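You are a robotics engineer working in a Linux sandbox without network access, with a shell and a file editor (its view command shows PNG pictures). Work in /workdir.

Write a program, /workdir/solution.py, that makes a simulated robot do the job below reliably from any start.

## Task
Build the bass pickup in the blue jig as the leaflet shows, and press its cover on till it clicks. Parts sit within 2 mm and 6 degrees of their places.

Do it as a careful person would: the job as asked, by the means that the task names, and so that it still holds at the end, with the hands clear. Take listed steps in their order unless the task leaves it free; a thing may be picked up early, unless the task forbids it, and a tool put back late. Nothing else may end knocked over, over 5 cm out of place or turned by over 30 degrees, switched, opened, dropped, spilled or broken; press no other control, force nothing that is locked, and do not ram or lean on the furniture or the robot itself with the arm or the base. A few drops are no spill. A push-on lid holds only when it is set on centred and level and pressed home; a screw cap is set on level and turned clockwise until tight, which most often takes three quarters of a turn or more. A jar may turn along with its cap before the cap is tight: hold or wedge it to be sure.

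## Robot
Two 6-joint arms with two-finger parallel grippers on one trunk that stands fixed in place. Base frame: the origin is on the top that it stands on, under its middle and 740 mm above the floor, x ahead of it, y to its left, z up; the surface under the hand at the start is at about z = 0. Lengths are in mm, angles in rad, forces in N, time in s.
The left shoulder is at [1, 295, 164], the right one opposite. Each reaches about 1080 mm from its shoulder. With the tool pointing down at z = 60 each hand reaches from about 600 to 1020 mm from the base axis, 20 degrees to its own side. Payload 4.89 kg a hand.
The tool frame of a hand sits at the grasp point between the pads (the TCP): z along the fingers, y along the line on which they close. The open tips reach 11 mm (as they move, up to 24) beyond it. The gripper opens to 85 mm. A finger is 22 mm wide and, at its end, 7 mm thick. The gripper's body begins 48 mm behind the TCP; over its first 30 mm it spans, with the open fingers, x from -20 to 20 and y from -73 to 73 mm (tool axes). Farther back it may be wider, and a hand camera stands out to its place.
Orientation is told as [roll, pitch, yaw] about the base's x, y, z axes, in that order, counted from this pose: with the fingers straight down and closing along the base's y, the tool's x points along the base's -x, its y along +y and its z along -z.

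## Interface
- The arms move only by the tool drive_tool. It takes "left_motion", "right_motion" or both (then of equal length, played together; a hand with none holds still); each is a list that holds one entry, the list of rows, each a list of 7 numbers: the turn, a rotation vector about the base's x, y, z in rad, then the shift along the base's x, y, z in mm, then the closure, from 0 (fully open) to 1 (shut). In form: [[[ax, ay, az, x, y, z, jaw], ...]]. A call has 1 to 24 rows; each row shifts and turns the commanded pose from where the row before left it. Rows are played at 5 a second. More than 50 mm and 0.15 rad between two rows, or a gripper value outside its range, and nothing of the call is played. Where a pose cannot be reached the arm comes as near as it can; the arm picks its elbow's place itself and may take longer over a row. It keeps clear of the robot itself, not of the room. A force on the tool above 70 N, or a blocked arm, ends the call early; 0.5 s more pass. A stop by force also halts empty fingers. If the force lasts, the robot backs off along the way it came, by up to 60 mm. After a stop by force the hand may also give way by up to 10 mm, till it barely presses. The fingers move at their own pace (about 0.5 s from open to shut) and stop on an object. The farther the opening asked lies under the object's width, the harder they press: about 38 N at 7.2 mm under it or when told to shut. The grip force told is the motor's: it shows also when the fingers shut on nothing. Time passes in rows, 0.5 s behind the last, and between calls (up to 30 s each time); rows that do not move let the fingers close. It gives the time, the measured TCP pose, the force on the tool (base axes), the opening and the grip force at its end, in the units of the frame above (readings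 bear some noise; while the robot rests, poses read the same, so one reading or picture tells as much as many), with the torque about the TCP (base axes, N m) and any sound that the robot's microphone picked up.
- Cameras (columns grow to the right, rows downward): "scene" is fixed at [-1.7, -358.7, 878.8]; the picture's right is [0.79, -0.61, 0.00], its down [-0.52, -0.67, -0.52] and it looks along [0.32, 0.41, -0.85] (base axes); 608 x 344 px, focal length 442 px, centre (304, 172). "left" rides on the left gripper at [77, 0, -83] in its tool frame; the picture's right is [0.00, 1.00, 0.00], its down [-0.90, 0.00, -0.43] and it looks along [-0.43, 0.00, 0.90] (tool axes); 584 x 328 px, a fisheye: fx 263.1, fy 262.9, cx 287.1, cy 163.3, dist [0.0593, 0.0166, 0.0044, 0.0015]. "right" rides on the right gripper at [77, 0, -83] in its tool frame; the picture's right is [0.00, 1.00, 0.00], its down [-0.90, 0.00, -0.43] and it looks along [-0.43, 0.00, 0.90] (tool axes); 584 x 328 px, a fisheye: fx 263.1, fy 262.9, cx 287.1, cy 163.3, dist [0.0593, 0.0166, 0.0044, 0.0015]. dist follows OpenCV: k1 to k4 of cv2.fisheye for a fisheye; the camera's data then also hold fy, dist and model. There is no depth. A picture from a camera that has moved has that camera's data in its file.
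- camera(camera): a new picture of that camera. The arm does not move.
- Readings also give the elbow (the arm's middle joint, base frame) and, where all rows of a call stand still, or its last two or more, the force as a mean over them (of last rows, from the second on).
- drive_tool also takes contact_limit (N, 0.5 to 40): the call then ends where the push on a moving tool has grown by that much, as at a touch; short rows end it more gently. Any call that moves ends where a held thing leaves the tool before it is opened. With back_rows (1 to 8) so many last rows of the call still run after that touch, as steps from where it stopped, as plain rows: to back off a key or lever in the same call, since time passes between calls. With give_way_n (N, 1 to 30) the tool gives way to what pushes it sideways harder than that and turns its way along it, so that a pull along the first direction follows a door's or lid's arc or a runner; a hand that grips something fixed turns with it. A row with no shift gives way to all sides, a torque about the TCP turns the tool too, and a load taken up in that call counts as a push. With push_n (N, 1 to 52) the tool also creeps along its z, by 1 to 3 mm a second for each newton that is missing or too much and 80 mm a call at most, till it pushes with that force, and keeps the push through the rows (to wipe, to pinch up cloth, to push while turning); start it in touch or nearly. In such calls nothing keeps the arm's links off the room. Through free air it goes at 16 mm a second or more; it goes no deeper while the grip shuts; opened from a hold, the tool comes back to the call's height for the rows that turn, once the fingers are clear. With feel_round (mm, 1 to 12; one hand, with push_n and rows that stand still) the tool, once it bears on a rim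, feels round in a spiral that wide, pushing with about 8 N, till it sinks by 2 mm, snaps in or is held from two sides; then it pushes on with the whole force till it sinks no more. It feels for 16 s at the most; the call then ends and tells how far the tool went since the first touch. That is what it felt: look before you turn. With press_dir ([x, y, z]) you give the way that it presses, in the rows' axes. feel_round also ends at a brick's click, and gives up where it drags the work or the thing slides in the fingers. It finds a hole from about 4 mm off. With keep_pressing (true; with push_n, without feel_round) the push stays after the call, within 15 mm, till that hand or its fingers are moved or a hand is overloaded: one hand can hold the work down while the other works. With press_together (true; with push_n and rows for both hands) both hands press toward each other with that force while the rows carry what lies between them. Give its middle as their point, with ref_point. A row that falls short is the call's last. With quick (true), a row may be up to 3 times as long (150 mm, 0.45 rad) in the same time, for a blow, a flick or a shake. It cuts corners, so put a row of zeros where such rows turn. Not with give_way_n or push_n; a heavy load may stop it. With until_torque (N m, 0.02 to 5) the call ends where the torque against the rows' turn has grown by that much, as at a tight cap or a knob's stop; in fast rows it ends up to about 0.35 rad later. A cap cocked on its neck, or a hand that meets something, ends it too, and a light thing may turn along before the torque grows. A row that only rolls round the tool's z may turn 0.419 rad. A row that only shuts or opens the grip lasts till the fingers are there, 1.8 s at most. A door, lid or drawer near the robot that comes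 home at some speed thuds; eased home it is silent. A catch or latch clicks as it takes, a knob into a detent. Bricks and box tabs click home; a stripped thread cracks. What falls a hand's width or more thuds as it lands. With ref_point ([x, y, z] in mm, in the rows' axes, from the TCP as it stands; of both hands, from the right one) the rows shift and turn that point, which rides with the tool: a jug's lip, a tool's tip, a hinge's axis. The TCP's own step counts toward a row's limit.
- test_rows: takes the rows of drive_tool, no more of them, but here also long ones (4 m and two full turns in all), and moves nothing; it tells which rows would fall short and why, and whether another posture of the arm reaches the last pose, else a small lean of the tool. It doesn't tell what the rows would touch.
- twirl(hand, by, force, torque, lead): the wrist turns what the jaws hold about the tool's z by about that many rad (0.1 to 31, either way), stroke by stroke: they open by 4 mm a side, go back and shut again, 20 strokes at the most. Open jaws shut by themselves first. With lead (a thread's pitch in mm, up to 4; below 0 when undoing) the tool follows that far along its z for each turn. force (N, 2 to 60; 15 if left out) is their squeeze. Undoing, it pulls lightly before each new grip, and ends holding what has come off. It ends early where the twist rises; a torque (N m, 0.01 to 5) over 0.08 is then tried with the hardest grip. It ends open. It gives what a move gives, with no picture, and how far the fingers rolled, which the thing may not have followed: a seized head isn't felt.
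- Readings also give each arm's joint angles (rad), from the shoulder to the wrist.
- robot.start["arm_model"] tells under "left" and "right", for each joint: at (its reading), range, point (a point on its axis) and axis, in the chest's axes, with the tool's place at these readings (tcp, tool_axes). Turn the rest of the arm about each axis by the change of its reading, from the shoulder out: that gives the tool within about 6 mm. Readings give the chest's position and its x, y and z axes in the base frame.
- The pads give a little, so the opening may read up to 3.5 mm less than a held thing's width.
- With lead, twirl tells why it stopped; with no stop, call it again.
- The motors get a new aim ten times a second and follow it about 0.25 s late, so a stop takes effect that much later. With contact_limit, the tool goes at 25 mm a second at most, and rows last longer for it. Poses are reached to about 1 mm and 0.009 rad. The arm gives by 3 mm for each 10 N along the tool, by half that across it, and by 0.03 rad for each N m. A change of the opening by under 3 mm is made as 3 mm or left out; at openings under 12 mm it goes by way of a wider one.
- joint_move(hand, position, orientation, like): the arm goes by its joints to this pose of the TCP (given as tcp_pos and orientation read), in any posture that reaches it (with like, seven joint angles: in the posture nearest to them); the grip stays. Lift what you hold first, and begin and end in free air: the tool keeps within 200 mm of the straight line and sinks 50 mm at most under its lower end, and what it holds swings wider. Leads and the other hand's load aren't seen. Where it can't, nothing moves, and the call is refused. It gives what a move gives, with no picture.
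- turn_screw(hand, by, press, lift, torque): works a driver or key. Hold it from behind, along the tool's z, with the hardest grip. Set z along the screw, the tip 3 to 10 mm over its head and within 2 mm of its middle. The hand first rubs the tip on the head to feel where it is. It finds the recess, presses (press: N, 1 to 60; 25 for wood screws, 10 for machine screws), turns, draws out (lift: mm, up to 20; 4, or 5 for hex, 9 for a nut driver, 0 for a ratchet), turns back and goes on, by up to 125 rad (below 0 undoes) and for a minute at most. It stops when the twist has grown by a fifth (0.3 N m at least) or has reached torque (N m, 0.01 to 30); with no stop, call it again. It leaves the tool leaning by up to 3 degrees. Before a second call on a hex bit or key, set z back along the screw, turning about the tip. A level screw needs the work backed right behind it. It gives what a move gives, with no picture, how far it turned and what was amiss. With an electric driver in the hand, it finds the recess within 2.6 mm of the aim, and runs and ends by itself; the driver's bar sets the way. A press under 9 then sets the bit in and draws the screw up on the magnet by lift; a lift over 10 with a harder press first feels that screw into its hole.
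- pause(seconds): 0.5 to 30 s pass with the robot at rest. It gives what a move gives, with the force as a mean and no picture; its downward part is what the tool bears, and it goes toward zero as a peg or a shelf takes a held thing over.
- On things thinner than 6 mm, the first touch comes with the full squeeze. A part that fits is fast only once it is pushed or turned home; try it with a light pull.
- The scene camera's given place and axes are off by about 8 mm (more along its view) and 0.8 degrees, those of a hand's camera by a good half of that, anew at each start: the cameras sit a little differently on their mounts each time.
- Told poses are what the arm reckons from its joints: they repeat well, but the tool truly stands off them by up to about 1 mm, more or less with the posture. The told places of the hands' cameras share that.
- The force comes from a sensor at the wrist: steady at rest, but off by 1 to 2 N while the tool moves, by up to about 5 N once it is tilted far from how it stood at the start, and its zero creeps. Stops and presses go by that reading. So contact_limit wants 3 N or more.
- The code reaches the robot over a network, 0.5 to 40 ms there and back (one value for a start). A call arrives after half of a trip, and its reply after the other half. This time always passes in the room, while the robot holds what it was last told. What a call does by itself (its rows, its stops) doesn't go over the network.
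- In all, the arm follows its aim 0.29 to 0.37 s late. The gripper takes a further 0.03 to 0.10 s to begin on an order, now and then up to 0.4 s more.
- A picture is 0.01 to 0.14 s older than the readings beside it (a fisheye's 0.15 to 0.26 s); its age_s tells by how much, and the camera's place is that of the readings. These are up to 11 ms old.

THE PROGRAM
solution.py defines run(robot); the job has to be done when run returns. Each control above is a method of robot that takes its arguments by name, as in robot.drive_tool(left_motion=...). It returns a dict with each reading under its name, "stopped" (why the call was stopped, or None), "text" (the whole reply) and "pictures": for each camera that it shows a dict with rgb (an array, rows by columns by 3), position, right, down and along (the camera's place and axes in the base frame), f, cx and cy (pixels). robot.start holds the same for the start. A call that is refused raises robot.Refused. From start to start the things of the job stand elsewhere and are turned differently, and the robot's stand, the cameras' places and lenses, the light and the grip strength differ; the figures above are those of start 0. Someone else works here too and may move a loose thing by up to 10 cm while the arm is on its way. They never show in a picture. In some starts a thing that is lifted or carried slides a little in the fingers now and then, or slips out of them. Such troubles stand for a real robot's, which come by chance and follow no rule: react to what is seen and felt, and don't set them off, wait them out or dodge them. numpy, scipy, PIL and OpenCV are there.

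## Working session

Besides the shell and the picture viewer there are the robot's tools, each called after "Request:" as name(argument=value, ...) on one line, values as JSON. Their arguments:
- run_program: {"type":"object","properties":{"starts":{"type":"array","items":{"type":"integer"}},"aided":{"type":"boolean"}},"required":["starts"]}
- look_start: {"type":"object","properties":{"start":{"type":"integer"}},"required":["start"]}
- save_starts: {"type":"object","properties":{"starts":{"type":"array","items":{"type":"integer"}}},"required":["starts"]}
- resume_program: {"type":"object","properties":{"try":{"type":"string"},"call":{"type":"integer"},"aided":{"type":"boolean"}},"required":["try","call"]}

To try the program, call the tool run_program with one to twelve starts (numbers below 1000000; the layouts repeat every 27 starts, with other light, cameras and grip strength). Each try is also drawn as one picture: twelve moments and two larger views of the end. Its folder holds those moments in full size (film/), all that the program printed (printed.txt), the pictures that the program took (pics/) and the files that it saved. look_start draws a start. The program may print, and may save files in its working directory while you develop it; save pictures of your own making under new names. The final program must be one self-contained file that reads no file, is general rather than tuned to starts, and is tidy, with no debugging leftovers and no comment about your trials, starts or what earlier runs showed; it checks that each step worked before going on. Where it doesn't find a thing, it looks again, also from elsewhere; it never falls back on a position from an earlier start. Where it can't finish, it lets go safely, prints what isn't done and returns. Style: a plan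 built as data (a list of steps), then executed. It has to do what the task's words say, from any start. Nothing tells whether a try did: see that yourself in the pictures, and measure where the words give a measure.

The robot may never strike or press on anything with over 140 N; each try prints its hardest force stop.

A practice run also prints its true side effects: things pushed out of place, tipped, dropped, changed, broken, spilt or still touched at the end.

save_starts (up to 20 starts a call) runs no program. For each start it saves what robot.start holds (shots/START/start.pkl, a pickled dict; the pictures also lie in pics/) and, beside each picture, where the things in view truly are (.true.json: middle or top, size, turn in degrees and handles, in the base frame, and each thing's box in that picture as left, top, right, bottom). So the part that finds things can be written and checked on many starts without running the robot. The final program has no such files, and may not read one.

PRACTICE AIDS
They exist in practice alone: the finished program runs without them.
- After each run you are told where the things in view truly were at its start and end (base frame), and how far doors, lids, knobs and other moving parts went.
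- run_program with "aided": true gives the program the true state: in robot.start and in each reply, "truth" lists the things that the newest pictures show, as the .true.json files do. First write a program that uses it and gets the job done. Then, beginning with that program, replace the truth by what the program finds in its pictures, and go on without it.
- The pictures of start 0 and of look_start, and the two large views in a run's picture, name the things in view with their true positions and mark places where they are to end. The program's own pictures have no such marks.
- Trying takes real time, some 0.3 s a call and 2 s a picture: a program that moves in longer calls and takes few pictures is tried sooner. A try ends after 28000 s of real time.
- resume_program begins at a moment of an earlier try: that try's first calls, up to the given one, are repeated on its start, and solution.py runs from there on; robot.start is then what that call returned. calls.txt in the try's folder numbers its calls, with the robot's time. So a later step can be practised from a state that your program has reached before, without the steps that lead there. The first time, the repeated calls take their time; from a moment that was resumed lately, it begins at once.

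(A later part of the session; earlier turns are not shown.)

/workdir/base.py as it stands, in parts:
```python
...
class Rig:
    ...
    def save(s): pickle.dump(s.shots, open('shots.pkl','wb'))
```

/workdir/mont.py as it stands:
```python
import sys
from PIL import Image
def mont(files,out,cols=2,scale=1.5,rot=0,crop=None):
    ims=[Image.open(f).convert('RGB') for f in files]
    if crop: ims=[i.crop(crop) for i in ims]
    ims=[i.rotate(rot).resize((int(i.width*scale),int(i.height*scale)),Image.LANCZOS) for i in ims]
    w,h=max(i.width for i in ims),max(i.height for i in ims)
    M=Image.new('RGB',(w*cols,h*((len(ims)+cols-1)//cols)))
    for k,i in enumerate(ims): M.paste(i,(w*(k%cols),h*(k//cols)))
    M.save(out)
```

View /workdir/runs/005_start0/film.png

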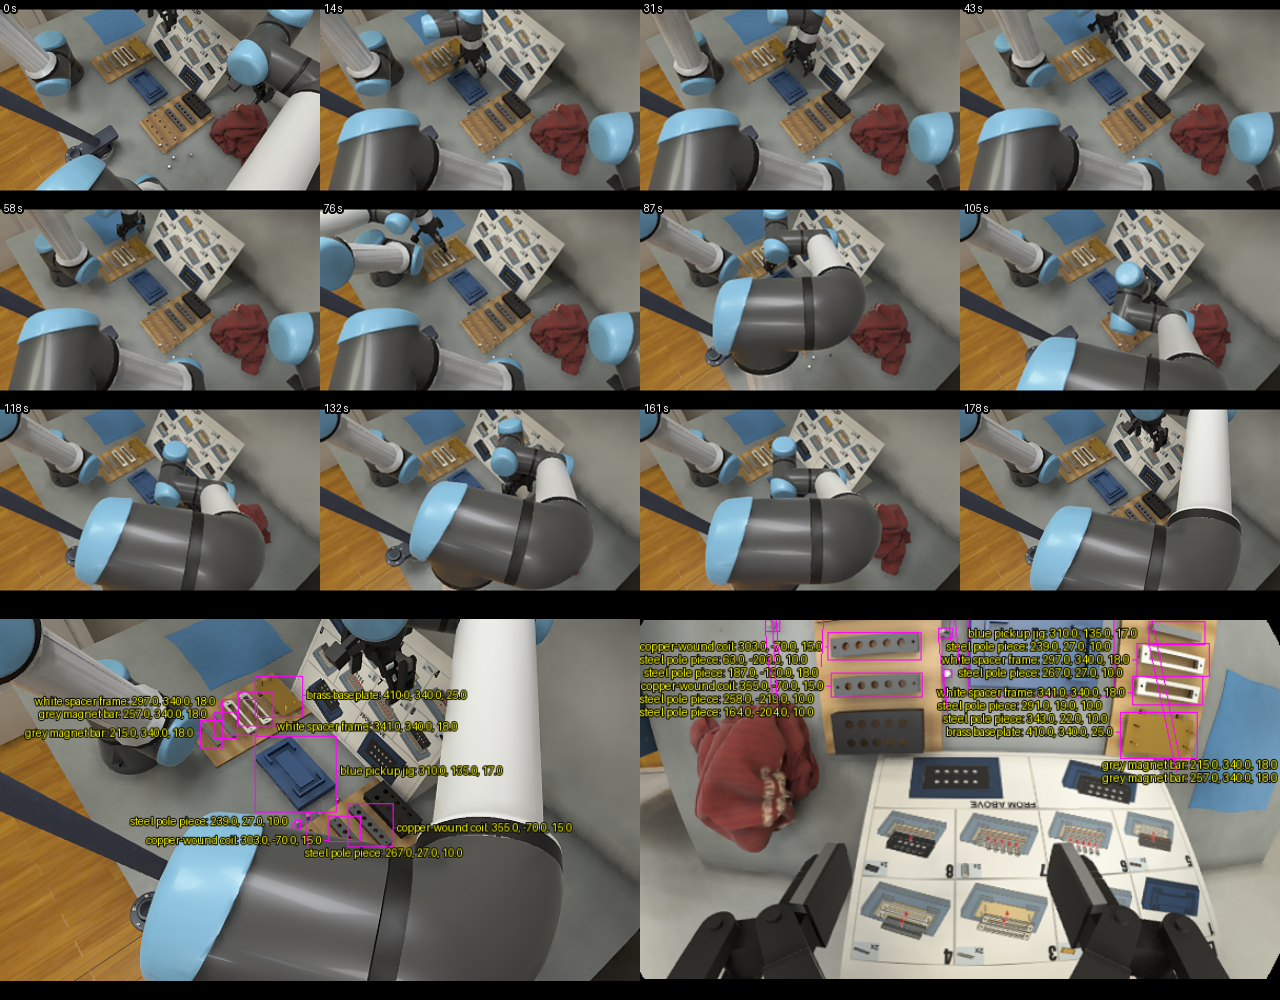

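```bash
cd /workdir; python3 -c "
import pickle
S=pickle.load(open('runs/005_start0/shots.pkl','rb'))
for s in S[-3:]: print(s['rd']['text'])
from PIL import Image
for i,s in enumerate(S[-4:]): Image.fromarray(s['pic']['rgb']).save(f'v/t{i}.png')
from mont import *
mont([f'v/t{i}.png' for i in range(4)],'v/a.png',2,1.2)
"; tail -8 runs/005_start0/calls.txt
```

```text
time: 173.1
left_tcp_pos: [400.4, 400.1, 299.8]
left_orientation: [-0.004, 0.0, -0.002]
left_contact_force: [-0.5, -0.1, -0.6]
left_mean force: [-0.45, -0.12, -0.6]
left_torque: [0.02, -0.08, -0.03]
left_width: 85.1
left_finger_force: 0.1
left_joint angles: [-0.349, -0.433, 0.0, 2.025, 1.59, 1.567, -0.349]
left_elbow: [-105.0, 352.9, 549.9]
right_tcp_pos: [383.6, -252.2, 311.2]
right_orientation: [-0.001, 0.002, 0.003]
right_contact_force: [0.1, -0.7, -0.3]
right_mean force: [0.03, -0.64, -0.37]
right_torque: [0.07, 0.02, 0.0]
right_width: 85.1
right_finger_force: 0.1
right_joint angles: [0.103, -0.367, 0.0, 1.957, 1.588, 1.573, 0.101]
right_elbow: [-92.1, -429.1, 561.1]
chest position: [-0.0, -0.0, 164.0]
chest axes: [[1.0, 0.0, 0.0], [0.0, 1.0, 0.0], [0.0, 0.0, 1.0]]
time: 175.9
left_tcp_pos: [400.3, 400.2, 299.8]
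left_orientation: [-0.004, 0.0, -0.002]
left_contact_force: [-0.6, -0.1, -0.7]
left_mean force: [-0.43, -0.15, -0.65]
left_torque: [0.01, -0.1, -0.02]
left_width: 85.1
left_finger_force: 0.1
left_joint angles: [-0.349, -0.433, 0.0, 2.025, 1.59, 1.567, -0.351]
left_elbow: [-105.0, 352.1, 550.0]
right_tcp_pos: [413.5, -52.7, 310.8]
right_orientation: [-0.002, 0.002, 0.004]
right_contact_force: [0.3, -0.3, 0.6]
right_mean force: [0.31, -0.41, 0.58]
right_torque: [0.08, 0.02, 0.0]
right_width: 85.1
right_finger_force: 0.0
right_joint angles: [0.539, 0.005, 0.0, 1.658, 1.66, 1.573, 0.536]
right_elbow: [58.0, -413.0, 589.1]
chest position: [-0.0, -0.0, 164.0]
chest axes: [[1.0, 0.0, 0.0], [0.0, 1.0, 0.0], [0.0, 0.0, 1.0]]
time: 178.3
left_tcp_pos: [400.4, 400.1, 299.8]
left_orientation: [-0.004, 0.0, -0.002]
left_contact_force: [-0.4, 0.0, -0.4]
left_mean force: [-0.26, -0.22, -0.31]
left_torque: [0.01, -0.05, 0.0]
left_width: 85.1
left_finger_force: 0.0
left_joint angles: [-0.349, -0.433, 0.0, 2.025, 1.59, 1.567, -0.349]
left_elbow: [-105.1, 352.9, 550.1]
right_tcp_pos: [412.4, 32.0, 310.0]
right_orientation: [-0.012, 0.001, 0.003]
right_contact_force: [0.0, -1.2, 0.4]
right_mean force: [-0.08, -0.98, 0.68]
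right_torque: [0.18, 0.0, 0.01]
right_width: 85.1
right_finger_force: 0.1
right_joint angles: [0.677, 0.164, 0.0, 1.485, 1.639, 1.58, 0.674]
right_elbow: [109.9, -371.0, 583.0]
the right forearm leant on something, up to 6 N
chest position: [-0.0, -0.0, 164.0]
chest axes: [[1.0, 0.0, 0.0], [0.0, 1.0, 0.0], [0.0, 0.0, 1.0]]
hardest press of base, trunk or arm so far: 46 N
stops so far: 1
140 173.1 s pause
141 173.1 s camera
142 174.8 s drive_tool
143 175.9 s pause
144 175.9 s camera
145 177.2 s drive_tool
146 178.3 s pause
147 178.3 s camera
```

View /workdir/v/a.png

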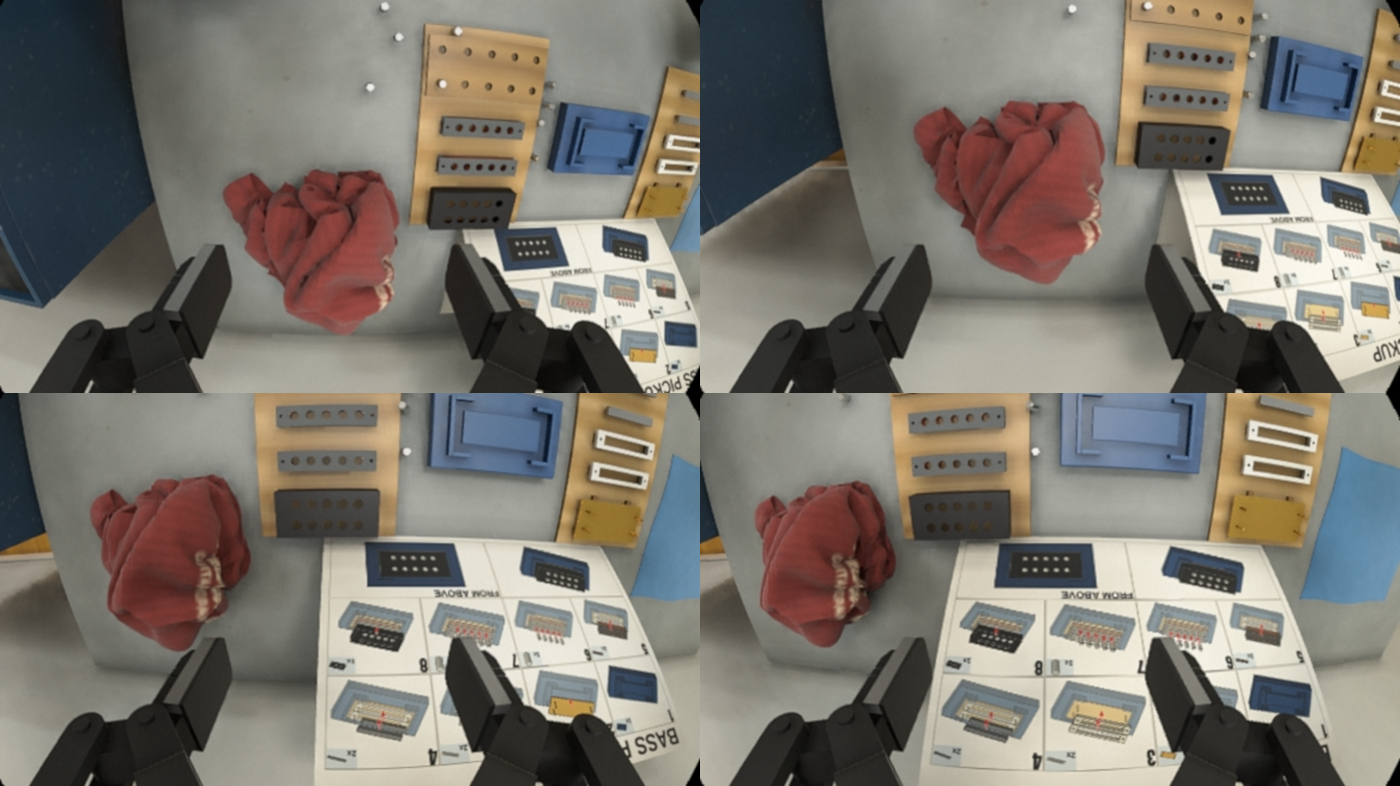

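```bash
cd /workdir; python3 -c "
from mont import *
mont([f'shots/{s}/pics/000_scene.png' for s in (6,11,13,23)],'v/a.png',2,1.0)
import pickle,numpy as np
for s in (6,11,13,23):
    p=pickle.load(open(f'shots/{s}/start.pkl','rb'))['pictures']['scene']; print(s,{k:v for k,v in p.items() if k!='rgb'})
"
```

```text
6 {'position': array([  19.6, -185.9, 1033.8]), 'right': array([ 0.7752, -0.6317,  0.    ]), 'down': array([-0.5928, -0.7274, -0.3457]), 'along': array([ 0.2184,  0.268 , -0.9383]), 'f': 433.3, 'cx': 304.0, 'cy': 172.0, 'age_s': 0.114}
11 {'position': array([  71.9,  112.2, 1013.8]), 'right': array([-0.4499, -0.8931,  0.    ]), 'down': array([-0.842 ,  0.4241, -0.3334]), 'along': array([ 0.2978, -0.15  , -0.9428]), 'f': 454.7, 'cx': 304.0, 'cy': 172.0, 'age_s': 0.038}
13 {'position': array([ -24.3,   22.8, 1091.7]), 'right': array([-0.1519, -0.9884,  0.    ]), 'down': array([-0.9187,  0.1412, -0.3689]), 'along': array([ 0.3646, -0.056 , -0.9295]), 'f': 366.0, 'cx': 304.0, 'cy': 172.0, 'age_s': 0.035}
23 {'position': array([ -15.5, -440.6,  885.2]), 'right': array([ 0.8269, -0.5624,  0.    ]), 'down': array([-0.4557, -0.67  , -0.5861]), 'along': array([ 0.3296,  0.4846, -0.8103]), 'f': 468.1, 'cx': 304.0, 'cy': 172.0, 'age_s': 0.022}
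```

View /workdir/v/a.png

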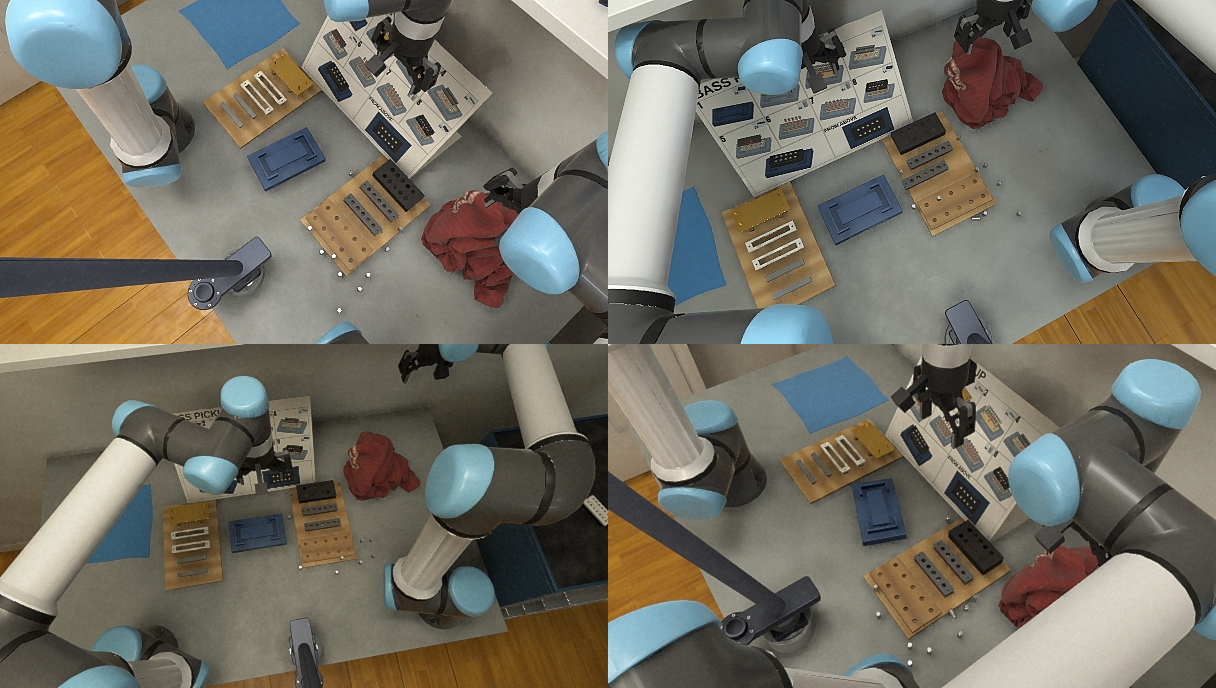

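```bash
cd /workdir; python3 -c "
import pickle,numpy as np
for s,off,pts in ((6,0,[(505,0),(607,72)]),(11,50,[(0,27),(62,12)]),(13,50,[(0,21),(170,0)]),(23,0,[(560,0),(607,25)])):
    p=pickle.load(open(f'shots/{s}/start.pkl','rb'))['pictures']['scene']
    for u,v in pts:
        d=p['along']+p['right']*(u-p['cx'])/p['f']+p['down']*(v-p['cy'])/p['f']
        print(s,[(z,np.round((p['position']+d*(z-p['position'][2])/d[2])[:2]-[off,0]).tolist()) for z in (450,500,550,600,650)])
"
```

```text
6 [(450, [612.0, 6.0]), (500, [562.0, -10.0]), (550, [511.0, -27.0]), (600, [460.0, -43.0]), (650, [409.0, -60.0])]
6 [(450, [630.0, -190.0]), (500, [578.0, -190.0]), (550, [525.0, -189.0]), (600, [473.0, -189.0]), (650, [421.0, -189.0])]
11 [(450, [606.0, 322.0]), (500, [555.0, 304.0]), (550, [503.0, 285.0]), (600, [451.0, 266.0]), (650, [399.0, 248.0])]
11 [(450, [591.0, 232.0]), (500, [541.0, 222.0]), (550, [490.0, 211.0]), (600, [440.0, 200.0]), (650, [389.0, 190.0])]
13 [(450, [644.0, 606.0]), (500, [588.0, 561.0]), (550, [532.0, 515.0]), (600, [476.0, 470.0]), (650, [420.0, 424.0])]
13 [(450, [649.0, 226.0]), (500, [592.0, 210.0]), (550, [536.0, 194.0]), (600, [480.0, 179.0]), (650, [423.0, 163.0])]
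23 [(450, [679.0, -131.0]), (500, [599.0, -167.0]), (550, [519.0, -202.0]), (600, [440.0, -238.0]), (650, [360.0, -273.0])]
23 [(450, [685.0, -211.0]), (500, [604.0, -237.0]), (550, [524.0, -263.0]), (600, [444.0, -290.0]), (650, [363.0, -316.0])]
```

```bash
cd /workdir; cat > cam0.py <<'E'
import numpy as np, cv2, pickle
from scipy.spatial.transform import Rotation as Rot
class View:
    def __init__(s,pic,fix=np.zeros(6)):
        s.pic=pic; s.rgb=pic['rgb']; s.R0=Rot.from_matrix(np.array([pic['right'],pic['down'],pic['along']]).T).as_matrix(); s.p0=np.array(pic['position'],float)
        s.f=np.array([pic['f'],pic['fy']]); s.c=np.array([pic['cx'],pic['cy']]); s.k=np.array(pic['dist']); s.mount(fix)
        s.img=s.rgb.astype(np.float32)
    def mount(s,fix):
        s.R=s.R0@Rot.from_rotvec(fix[3:]).as_matrix(); s.p=s.p0+s.R0@fix[:3]
    def project(s,P):
        q=(P-s.p)@s.R; r=np.hypot(q[...,0],q[...,1])+1e-9; th=np.arctan2(r,q[...,2]); t2=th*th
        d=th*(1+t2*(s.k[0]+t2*(s.k[1]+t2*(s.k[2]+t2*s.k[3]))))
        return q[...,:2]*(d/r)[...,None]*s.f+s.c
    def ray(s,uv):
        m=(np.asarray(uv,float)-s.c)/s.f; d=np.linalg.norm(m,axis=-1)+1e-12; th=d.copy()
        for _ in range(10):
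            t2=th*th; th=d/(1+t2*(s.k[0]+t2*(s.k[1]+t2*(s.k[2]+t2*s.k[3]))))
        q=np.concatenate([m*(np.sin(th)/d)[...,None],np.cos(th)[...,None]],-1)
        return q@s.R.T
    def ortho(s,c,half,z,res):
        xs=np.arange(-half[0],half[0],res)+c[0]; ys=np.arange(-half[1],half[1],res)+c[1]
        X,Y=np.meshgrid(xs,ys,indexing='ij'); uv=s.project(np.stack([X,Y,X*0+z],-1)).astype(np.float32)
        return cv2.remap(s.rgb,uv[...,0],uv[...,1],cv2.INTER_CUBIC)
E
python3 -c "
from cam0 import *
from PIL import Image
S=pickle.load(open('runs/005_start0/shots.pkl','rb'))
print([(i,s['cam'][0],s['tag']) for i,s in enumerate(S)])
from mont import *
for k,i in enumerate([8,6,9,7]): Image.fromarray(S[i]['pic']['rgb']).save(f'v/t{k}.png')
mont([f'v/t{i}.png' for i in range(4)],'v/a.png',2,2.2,crop=(100,0,500,300))
"
```

```text
[(0, 'l', 'jig'), (1, 'l', 'jig'), (2, 'l', 'jig'), (3, 'l', 'jig'), (4, 'l', 'jig'), (5, 'l', 'jig'), (6, 'l', 'jig'), (7, 'l', 'jig'), (8, 'l', 'jig'), (9, 'l', 'jig'), (10, 'l', 'plate'), (11, 'l', 'plate'), (12, 'l', 'plate'), (13, 'l', 'plate'), (14, 'l', 'plate'), (15, 'l', 'spacer'), (16, 'l', 'spacer'), (17, 'l', 'spacer'), (18, 'l', 'spacer'), (19, 'l', 'spacer'), (20, 'r', 'jig'), (21, 'r', 'jig'), (22, 'r', 'jig'), (23, 'r', 'jig'), (24, 'r', 'jig'), (25, 'r', 'coil'), (26, 'r', 'coil'), (27, 'r', 'coil'), (28, 'r', 'coil'), (29, 'r', 'coil'), (30, 'r', 'cover'), (31, 'r', 'cover'), (32, 'r', 'cover'), (33, 'r', 'cover'), (34, 'r', 'rack'), (35, 'r', 'rack'), (36, 'r', 'rack'), (37, 'r', 'rack'), (38, 'r', 'rack'), (39, 'r', 'poles'), (40, 'r', 'poles'), (41, 'r', 'poles'), (42, 'r', 'poles'), (43, 'r', 'wide'), (44, 'r', 'wide'), (45, 'r', 'wide'), (46, 'r', 'wide')]
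```

View /workdir/v/a.png

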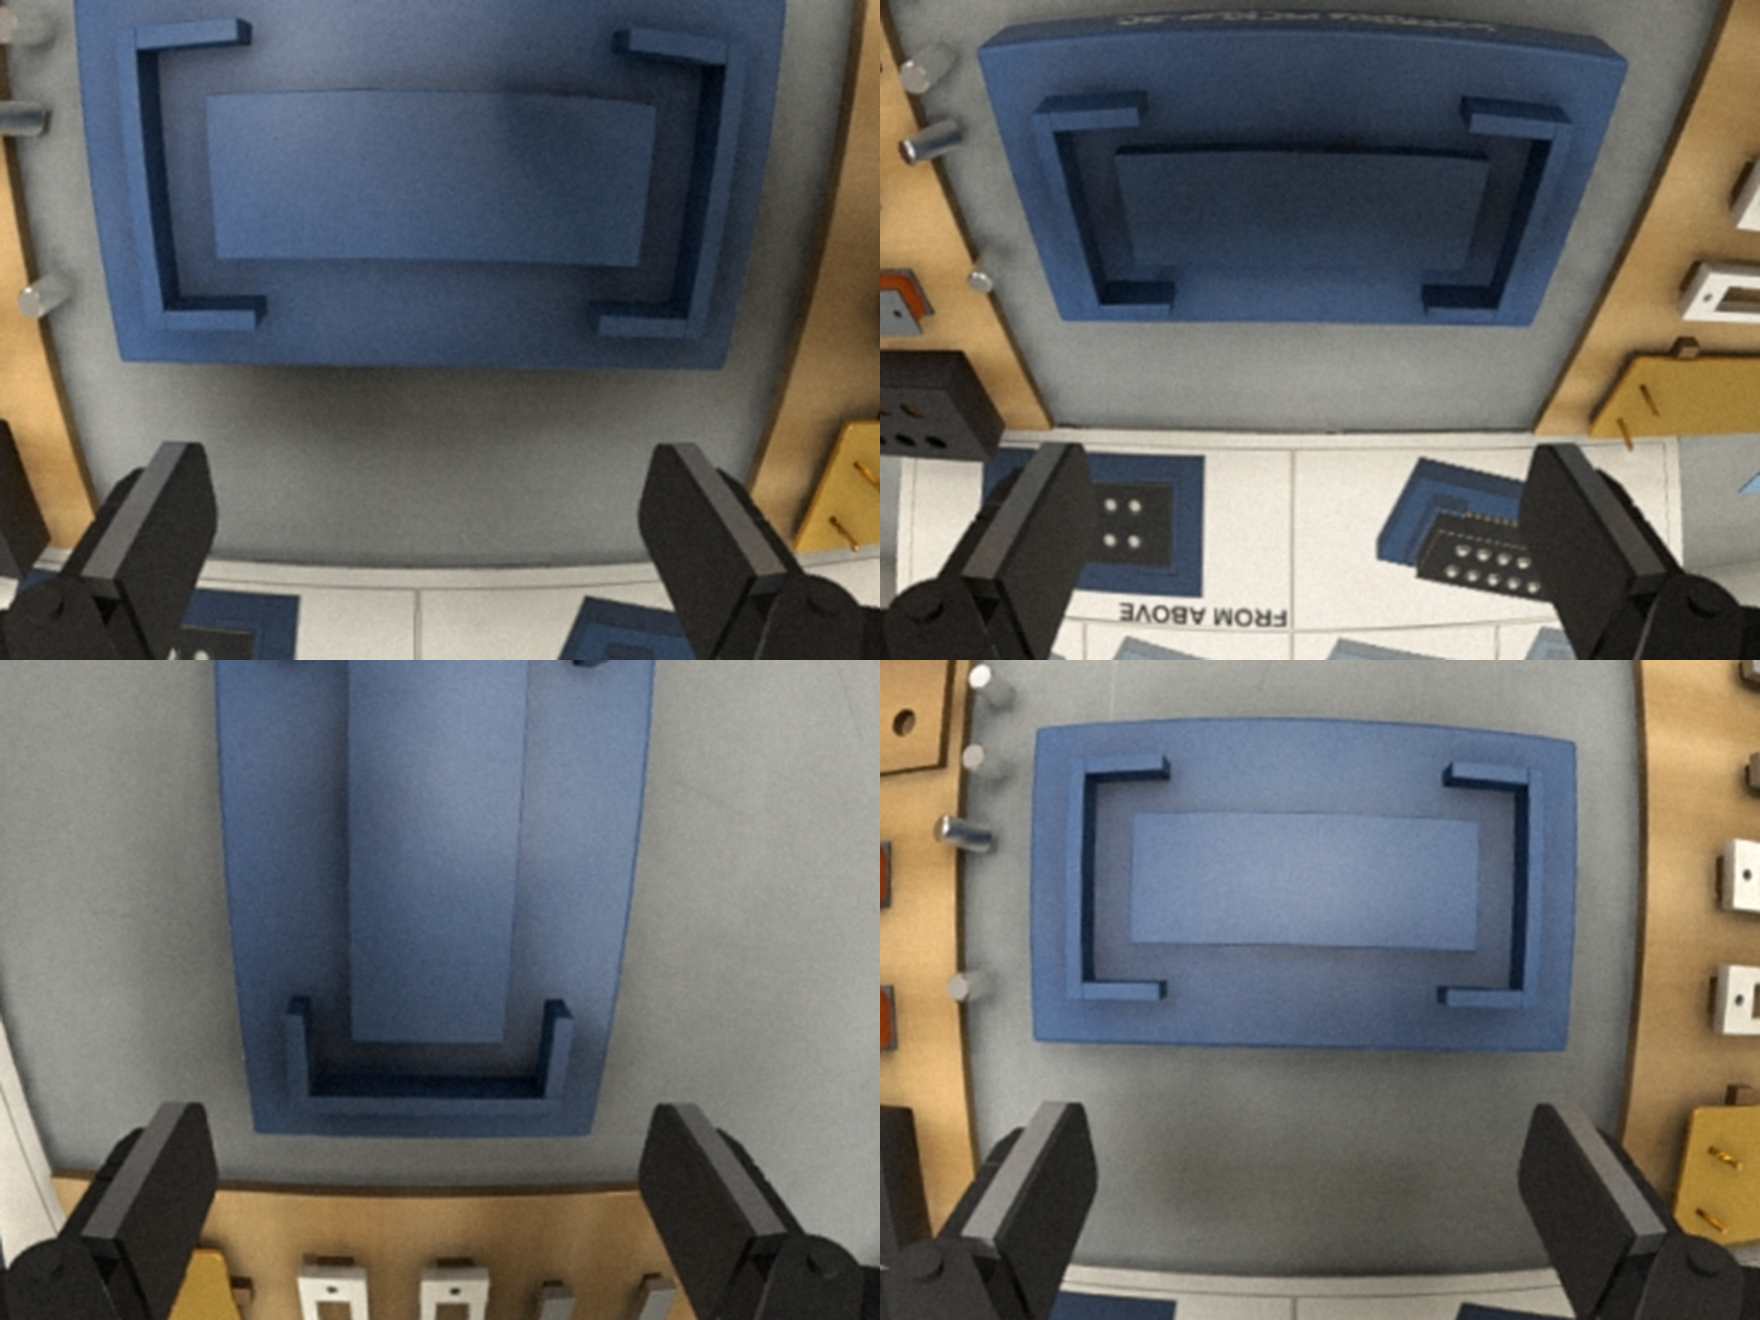

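```bash
cd /workdir; cat > meas.py <<'E'
from cam0 import *
from scipy.optimize import least_squares
from PIL import Image
def seg(a,b,n,tr=0.06):
    a,b=np.array(a,float),np.array(b,float); t=np.linspace(tr,1-tr,n)[:,None]
    return np.hstack([a+(b-a)*t,np.tile((b-a)/np.linalg.norm(b-a),(n,1))])
def rect(hx,hy,z,nx,ny,c=(0,0)):
    x,y=c
    return np.vstack([seg([x-hx,y+s*hy,z],[x+hx,y+s*hy,z],nx) for s in(-1,1)]+[seg([x+s*hx,y-hy,z],[x+s*hx,y+hy,z],ny,0.12) for s in(-1,1)])
def ring(x,y,z,r,n):
    a=np.arange(n)*2*np.pi/n; return np.stack([x+r*np.cos(a),y+r*np.sin(a),a*0+z,-np.sin(a),np.cos(a),a*0],1)
def hidden(P,eye,boxes):
    d=eye-P; d=np.where(abs(d)<1e-9,1e-9,d); B=np.array(boxes,float)
    t0=(B[None,:,0]+.15-P[:,None])/d[:,None]; t1=(B[None,:,1]-.15-P[:,None])/d[:,None]
    lo=np.minimum(t0,t1).max(2); hi=np.maximum(t0,t1).min(2)
    return ((lo<hi)&(hi>0)&(lo<1)).any(1)
def fingers(uv):
    m=np.zeros((328,584),np.uint8)
    cv2.fillPoly(m,[np.array([[160,195],[205,195],[210,250],[180,328],[0,328],[40,262],[120,250]]),np.array([[375,195],[420,195],[460,250],[545,262],[584,328],[400,328],[365,250]])],1)
    u=np.clip(uv.round().astype(int),0,[583,327]); return (m[u[:,1],u[:,0]]>0)|(uv[:,0]<6)|(uv[:,1]<6)|(uv[:,0]>577)|(uv[:,1]>321)
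def search(v,P,T,rng):
    uv=v.project(P); t=v.project(P+T*.1)-uv; t/=np.linalg.norm(t,axis=1)[:,None]; n=np.stack([-t[:,1],t[:,0]],1)
    s=np.arange(-rng-1,rng+1.01,.25); prof=0
    for a in(-1.5,-.5,.5,1.5):
        q=(uv[:,None]+n[:,None]*s[None,:,None]+t[:,None]*a).astype(np.float32)
        prof=prof+cv2.remap(v.img,q[...,0],q[...,1],cv2.INTER_CUBIC)/4
    g=np.linalg.norm(prof[:,6:]-prof[:,:-6],axis=2)/1.5; s=s[3:-3]
    pk=(g[:,1:-1]>=g[:,:-2])&(g[:,1:-1]>g[:,2:]); sc=np.where(pk,g[:,1:-1]*np.exp(-.5*(s[1:-1]/rng)**2),0); k=sc.argmax(1)+1; i=np.arange(len(P))
    a,b,c=g[i,k-1],g[i,k],g[i,k+1]; off=s[k]+.25*np.clip(.5*(a-c)/np.minimum(a-2*b+c,-1e-6),-1,1)
    w=np.where(sc.max(1)>0,np.clip((b-3)/10,0,1),0)
    return uv+n*off[:,None],n,w
def place(E,q):
    R=Rot.from_euler('z',q[2]).as_matrix(); t=np.array([q[0],q[1],q[3] if len(q)>3 else 0]); return E[:,:3]@R.T+t,E[:,3:]@R.T,R,t
def fit(model,par,free,views,fixes,rngs=(6,4,3,2,1.5,1.5),verbose=True):
    """par: dict of scalars incl x,y,yaw,z ; fixes: dict cam->6vec (free if 'fix'+cam in free)"""
    names=[k for k in free if k in par]; cams=[k[3:] for k in free if k.startswith('fix')]
    def unpack(x):
        p=dict(par); p.update(zip(names,x)); f=dict(fixes)
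        for j,c in enumerate(cams): f[c]=x[len(names)+6*j:len(names)+6*j+6]*[1,1,1,.01,.01,.01]
        return p,f
    x=np.r_[[par[k] for k in names],*[fixes[c]*[1,1,1,100,100,100] for c in cams]]
    for rng in rngs:
        p,f=unpack(x); E,B=model(p); P,T,R,t=place(E,[p['x'],p['y'],p['yaw'],p['z']]); obs=[]
        for v in views:
            v.mount(f[v.cam]); ok=~hidden(E[:,:3],(v.p-t)@R,B)&~fingers(v.project(P)); i=np.where(ok)[0]
            obs.append((i,*search(v,P[i],T[i],rng)))
        def res(x):
            p,f=unpack(x); E,B=model(p); P=place(E,[p['x'],p['y'],p['yaw'],p['z']])[0]; out=[]
            for v,(i,uv,n,w) in zip(views,obs):
                v.mount(f[v.cam]); out.append(((v.project(P[i])-uv)*n).sum(1)*w)
            return np.concatenate(out)
        r=least_squares(res,x,loss='cauchy',f_scale=max(.3,rng/5),max_nfev=15); x=r.x
    p,f=unpack(x)
    if verbose: print('med',np.median(abs(r.fun[r.fun!=0])).round(3),{k:round(float(p[k]),4 if k=='yaw' else 2) for k in names},{c:np.round(f[c]*[1,1,1,57.3,57.3,57.3],2).tolist() for c in cams})
    return p,f
def draw(model,p,views,out,scale=4,cols=2,pad=12):
    E,B=model(p); P,T,R,t=place(E,[p['x'],p['y'],p['yaw'],p['z']]); ims=[]
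    for v in views:
        ok=~hidden(E[:,:3],(v.p-t)@R,B); uv=v.project(P[ok])
        im=cv2.resize(v.rgb,None,fx=scale,fy=scale,interpolation=cv2.INTER_CUBIC)
        for u in uv: cv2.circle(im,tuple(np.round(((u+.5)*scale-.5)*4).astype(int)),4,(255,0,0),-1,cv2.LINE_AA,2)
        lo=np.clip(uv.min(0)-pad,0,None).astype(int)*scale; hi=(uv.max(0)+pad).astype(int)*scale; ims.append(im[lo[1]:hi[1],lo[0]:hi[0]])
    w,h=max(i.shape[1] for i in ims),max(i.shape[0] for i in ims); M=np.zeros((h*((len(ims)+cols-1)//cols),w*cols,3),np.uint8)
    for k,i in enumerate(ims): M[h*(k//cols):h*(k//cols)+i.shape[0],w*(k%cols):w*(k%cols)+i.shape[1]]=i
    Image.fromarray(M).save(out)
def load(path):
    S=pickle.load(open(path,'rb')); V=[]
    for s in S: v=View(s['pic']); v.cam=s['cam']; v.tag=s['tag']; v.rd=s['rd']; V.append(v)
    return V
def jig(p):
    E=[rect(p['bx'],p['by'],p['bz'],30,18),rect(p['px'],p['py'],p['pz'],20,8)]
    B=[[[-p['bx'],-p['by'],0],[p['bx'],p['by'],p['bz']]],[[-p['px'],-p['py'],0],[p['px'],p['py'],p['pz']]]]
    ix,iy,t,a,h=p['ix'],p['iy'],p['t'],p['a'],p['h']
    for s in(-1,1):
        E+=[seg([s*ix,-iy,h],[s*ix,iy,h],14),seg([s*(ix+t),-iy,h],[s*(ix+t),iy,h],8),seg([s*ix,-iy,p['fz']],[s*ix,iy,p['fz']],10)]
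        B.append([[min(s*ix,s*(ix+t)),-iy-t,0],[max(s*ix,s*(ix+t)),iy+t,h]])
        for u in(-1,1):
            E+=[seg([s*a,u*iy,h],[s*ix,u*iy,h],7,.12),seg([s*a,u*(iy+t),h],[s*ix,u*(iy+t),h],6,.12),seg([s*a,u*iy,h],[s*a,u*(iy+t),h],2,.3),seg([s*a,u*iy,p['fz']],[s*ix,u*iy,p['fz']],5,.12)]
            B.append([[min(s*a,s*ix),min(u*iy,u*(iy+t)),0],[max(s*a,s*ix),max(u*iy,u*(iy+t)),h]])
    return np.vstack(E),B
E
cat > m1.py <<'E'
from meas import *
V=load('runs/005_start0/shots.pkl'); J=[v for v in V if v.tag=='jig']
fx={'left':np.zeros(6),'right':np.zeros(6)}
p=dict(x=310,y=135,yaw=-np.pi/2,z=0,bx=85,by=50,bz=22,px=50,py=20,pz=26,ix=63,iy=30,t=4.5,a=42,h=34,fz=22)
def outline(p): E,B=jig(p); return E[:96],B
p,fx=fit(outline,p,['fixleft','fixright'],J,fx,(16,12,8,5))
p,fx=fit(outline,p,['fixleft','fixright','bz'],J,fx,(5,3,2))
p,fx=fit(jig,p,['fixleft','fixright','bz','px','py','pz','ix','iy','t','a','fz'],J,fx,(3,3,2,2))
p,fx=fit(jig,p,['fixleft','fixright','x','y','yaw','bx','by','bz','px','py','pz','ix','iy','t','a','fz','h'],J,fx,(2,1.5,1.5))
pickle.dump((p,fx),open('jigfit.pkl','wb'))
draw(jig,p,[J[i] for i in (0,6,9,11)],'v/a.png',3)
E
time python3 m1.py
```

```text
med 0.484 {} {'left': [-0.68, 2.27, 7.06, -0.9, -0.59, -1.22], 'right': [3.16, 1.07, -0.41, -0.59, -0.07, -0.08]}
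med 0.298 {'bz': 22.94} {'left': [-0.13, 3.06, 6.37, -0.81, -0.7, -1.4], 'right': [2.77, 2.1, -0.92, -0.43, -0.0, 0.0]}
med 0.275 {'bz': 21.81, 'px': 50.11, 'py': 18.82, 'pz': 28.17, 'ix': 63.28, 'iy': 30.06, 't': 4.71, 'a': 40.5, 'fz': 224478948324.34} {'left': [-4.97, 4.55, 8.22, -0.08, 0.44, -0.74], 'right': [2.63, 1.39, 0.04, -0.46, 0.03, 0.03]}
med 0.241 {'x': 310.63, 'y': 135.27, 'yaw': -1.5731, 'bx': 84.73, 'by': 49.76, 'bz': 21.61, 'px': 49.73, 'py': 18.67, 'pz': 28.64, 'ix': 62.73, 'iy': 29.72, 't': 4.72, 'a': 40.13, 'fz': 8417960562162.74, 'h': 34.56} {'left': [-4.7, 5.71, 9.45, 0.19, 0.41, -0.64], 'right': [2.86, 3.04, 1.49, -0.06, -0.01, 0.16]}
real	0m4.209s
user	0m6.450s
sys	0m0.244s
```

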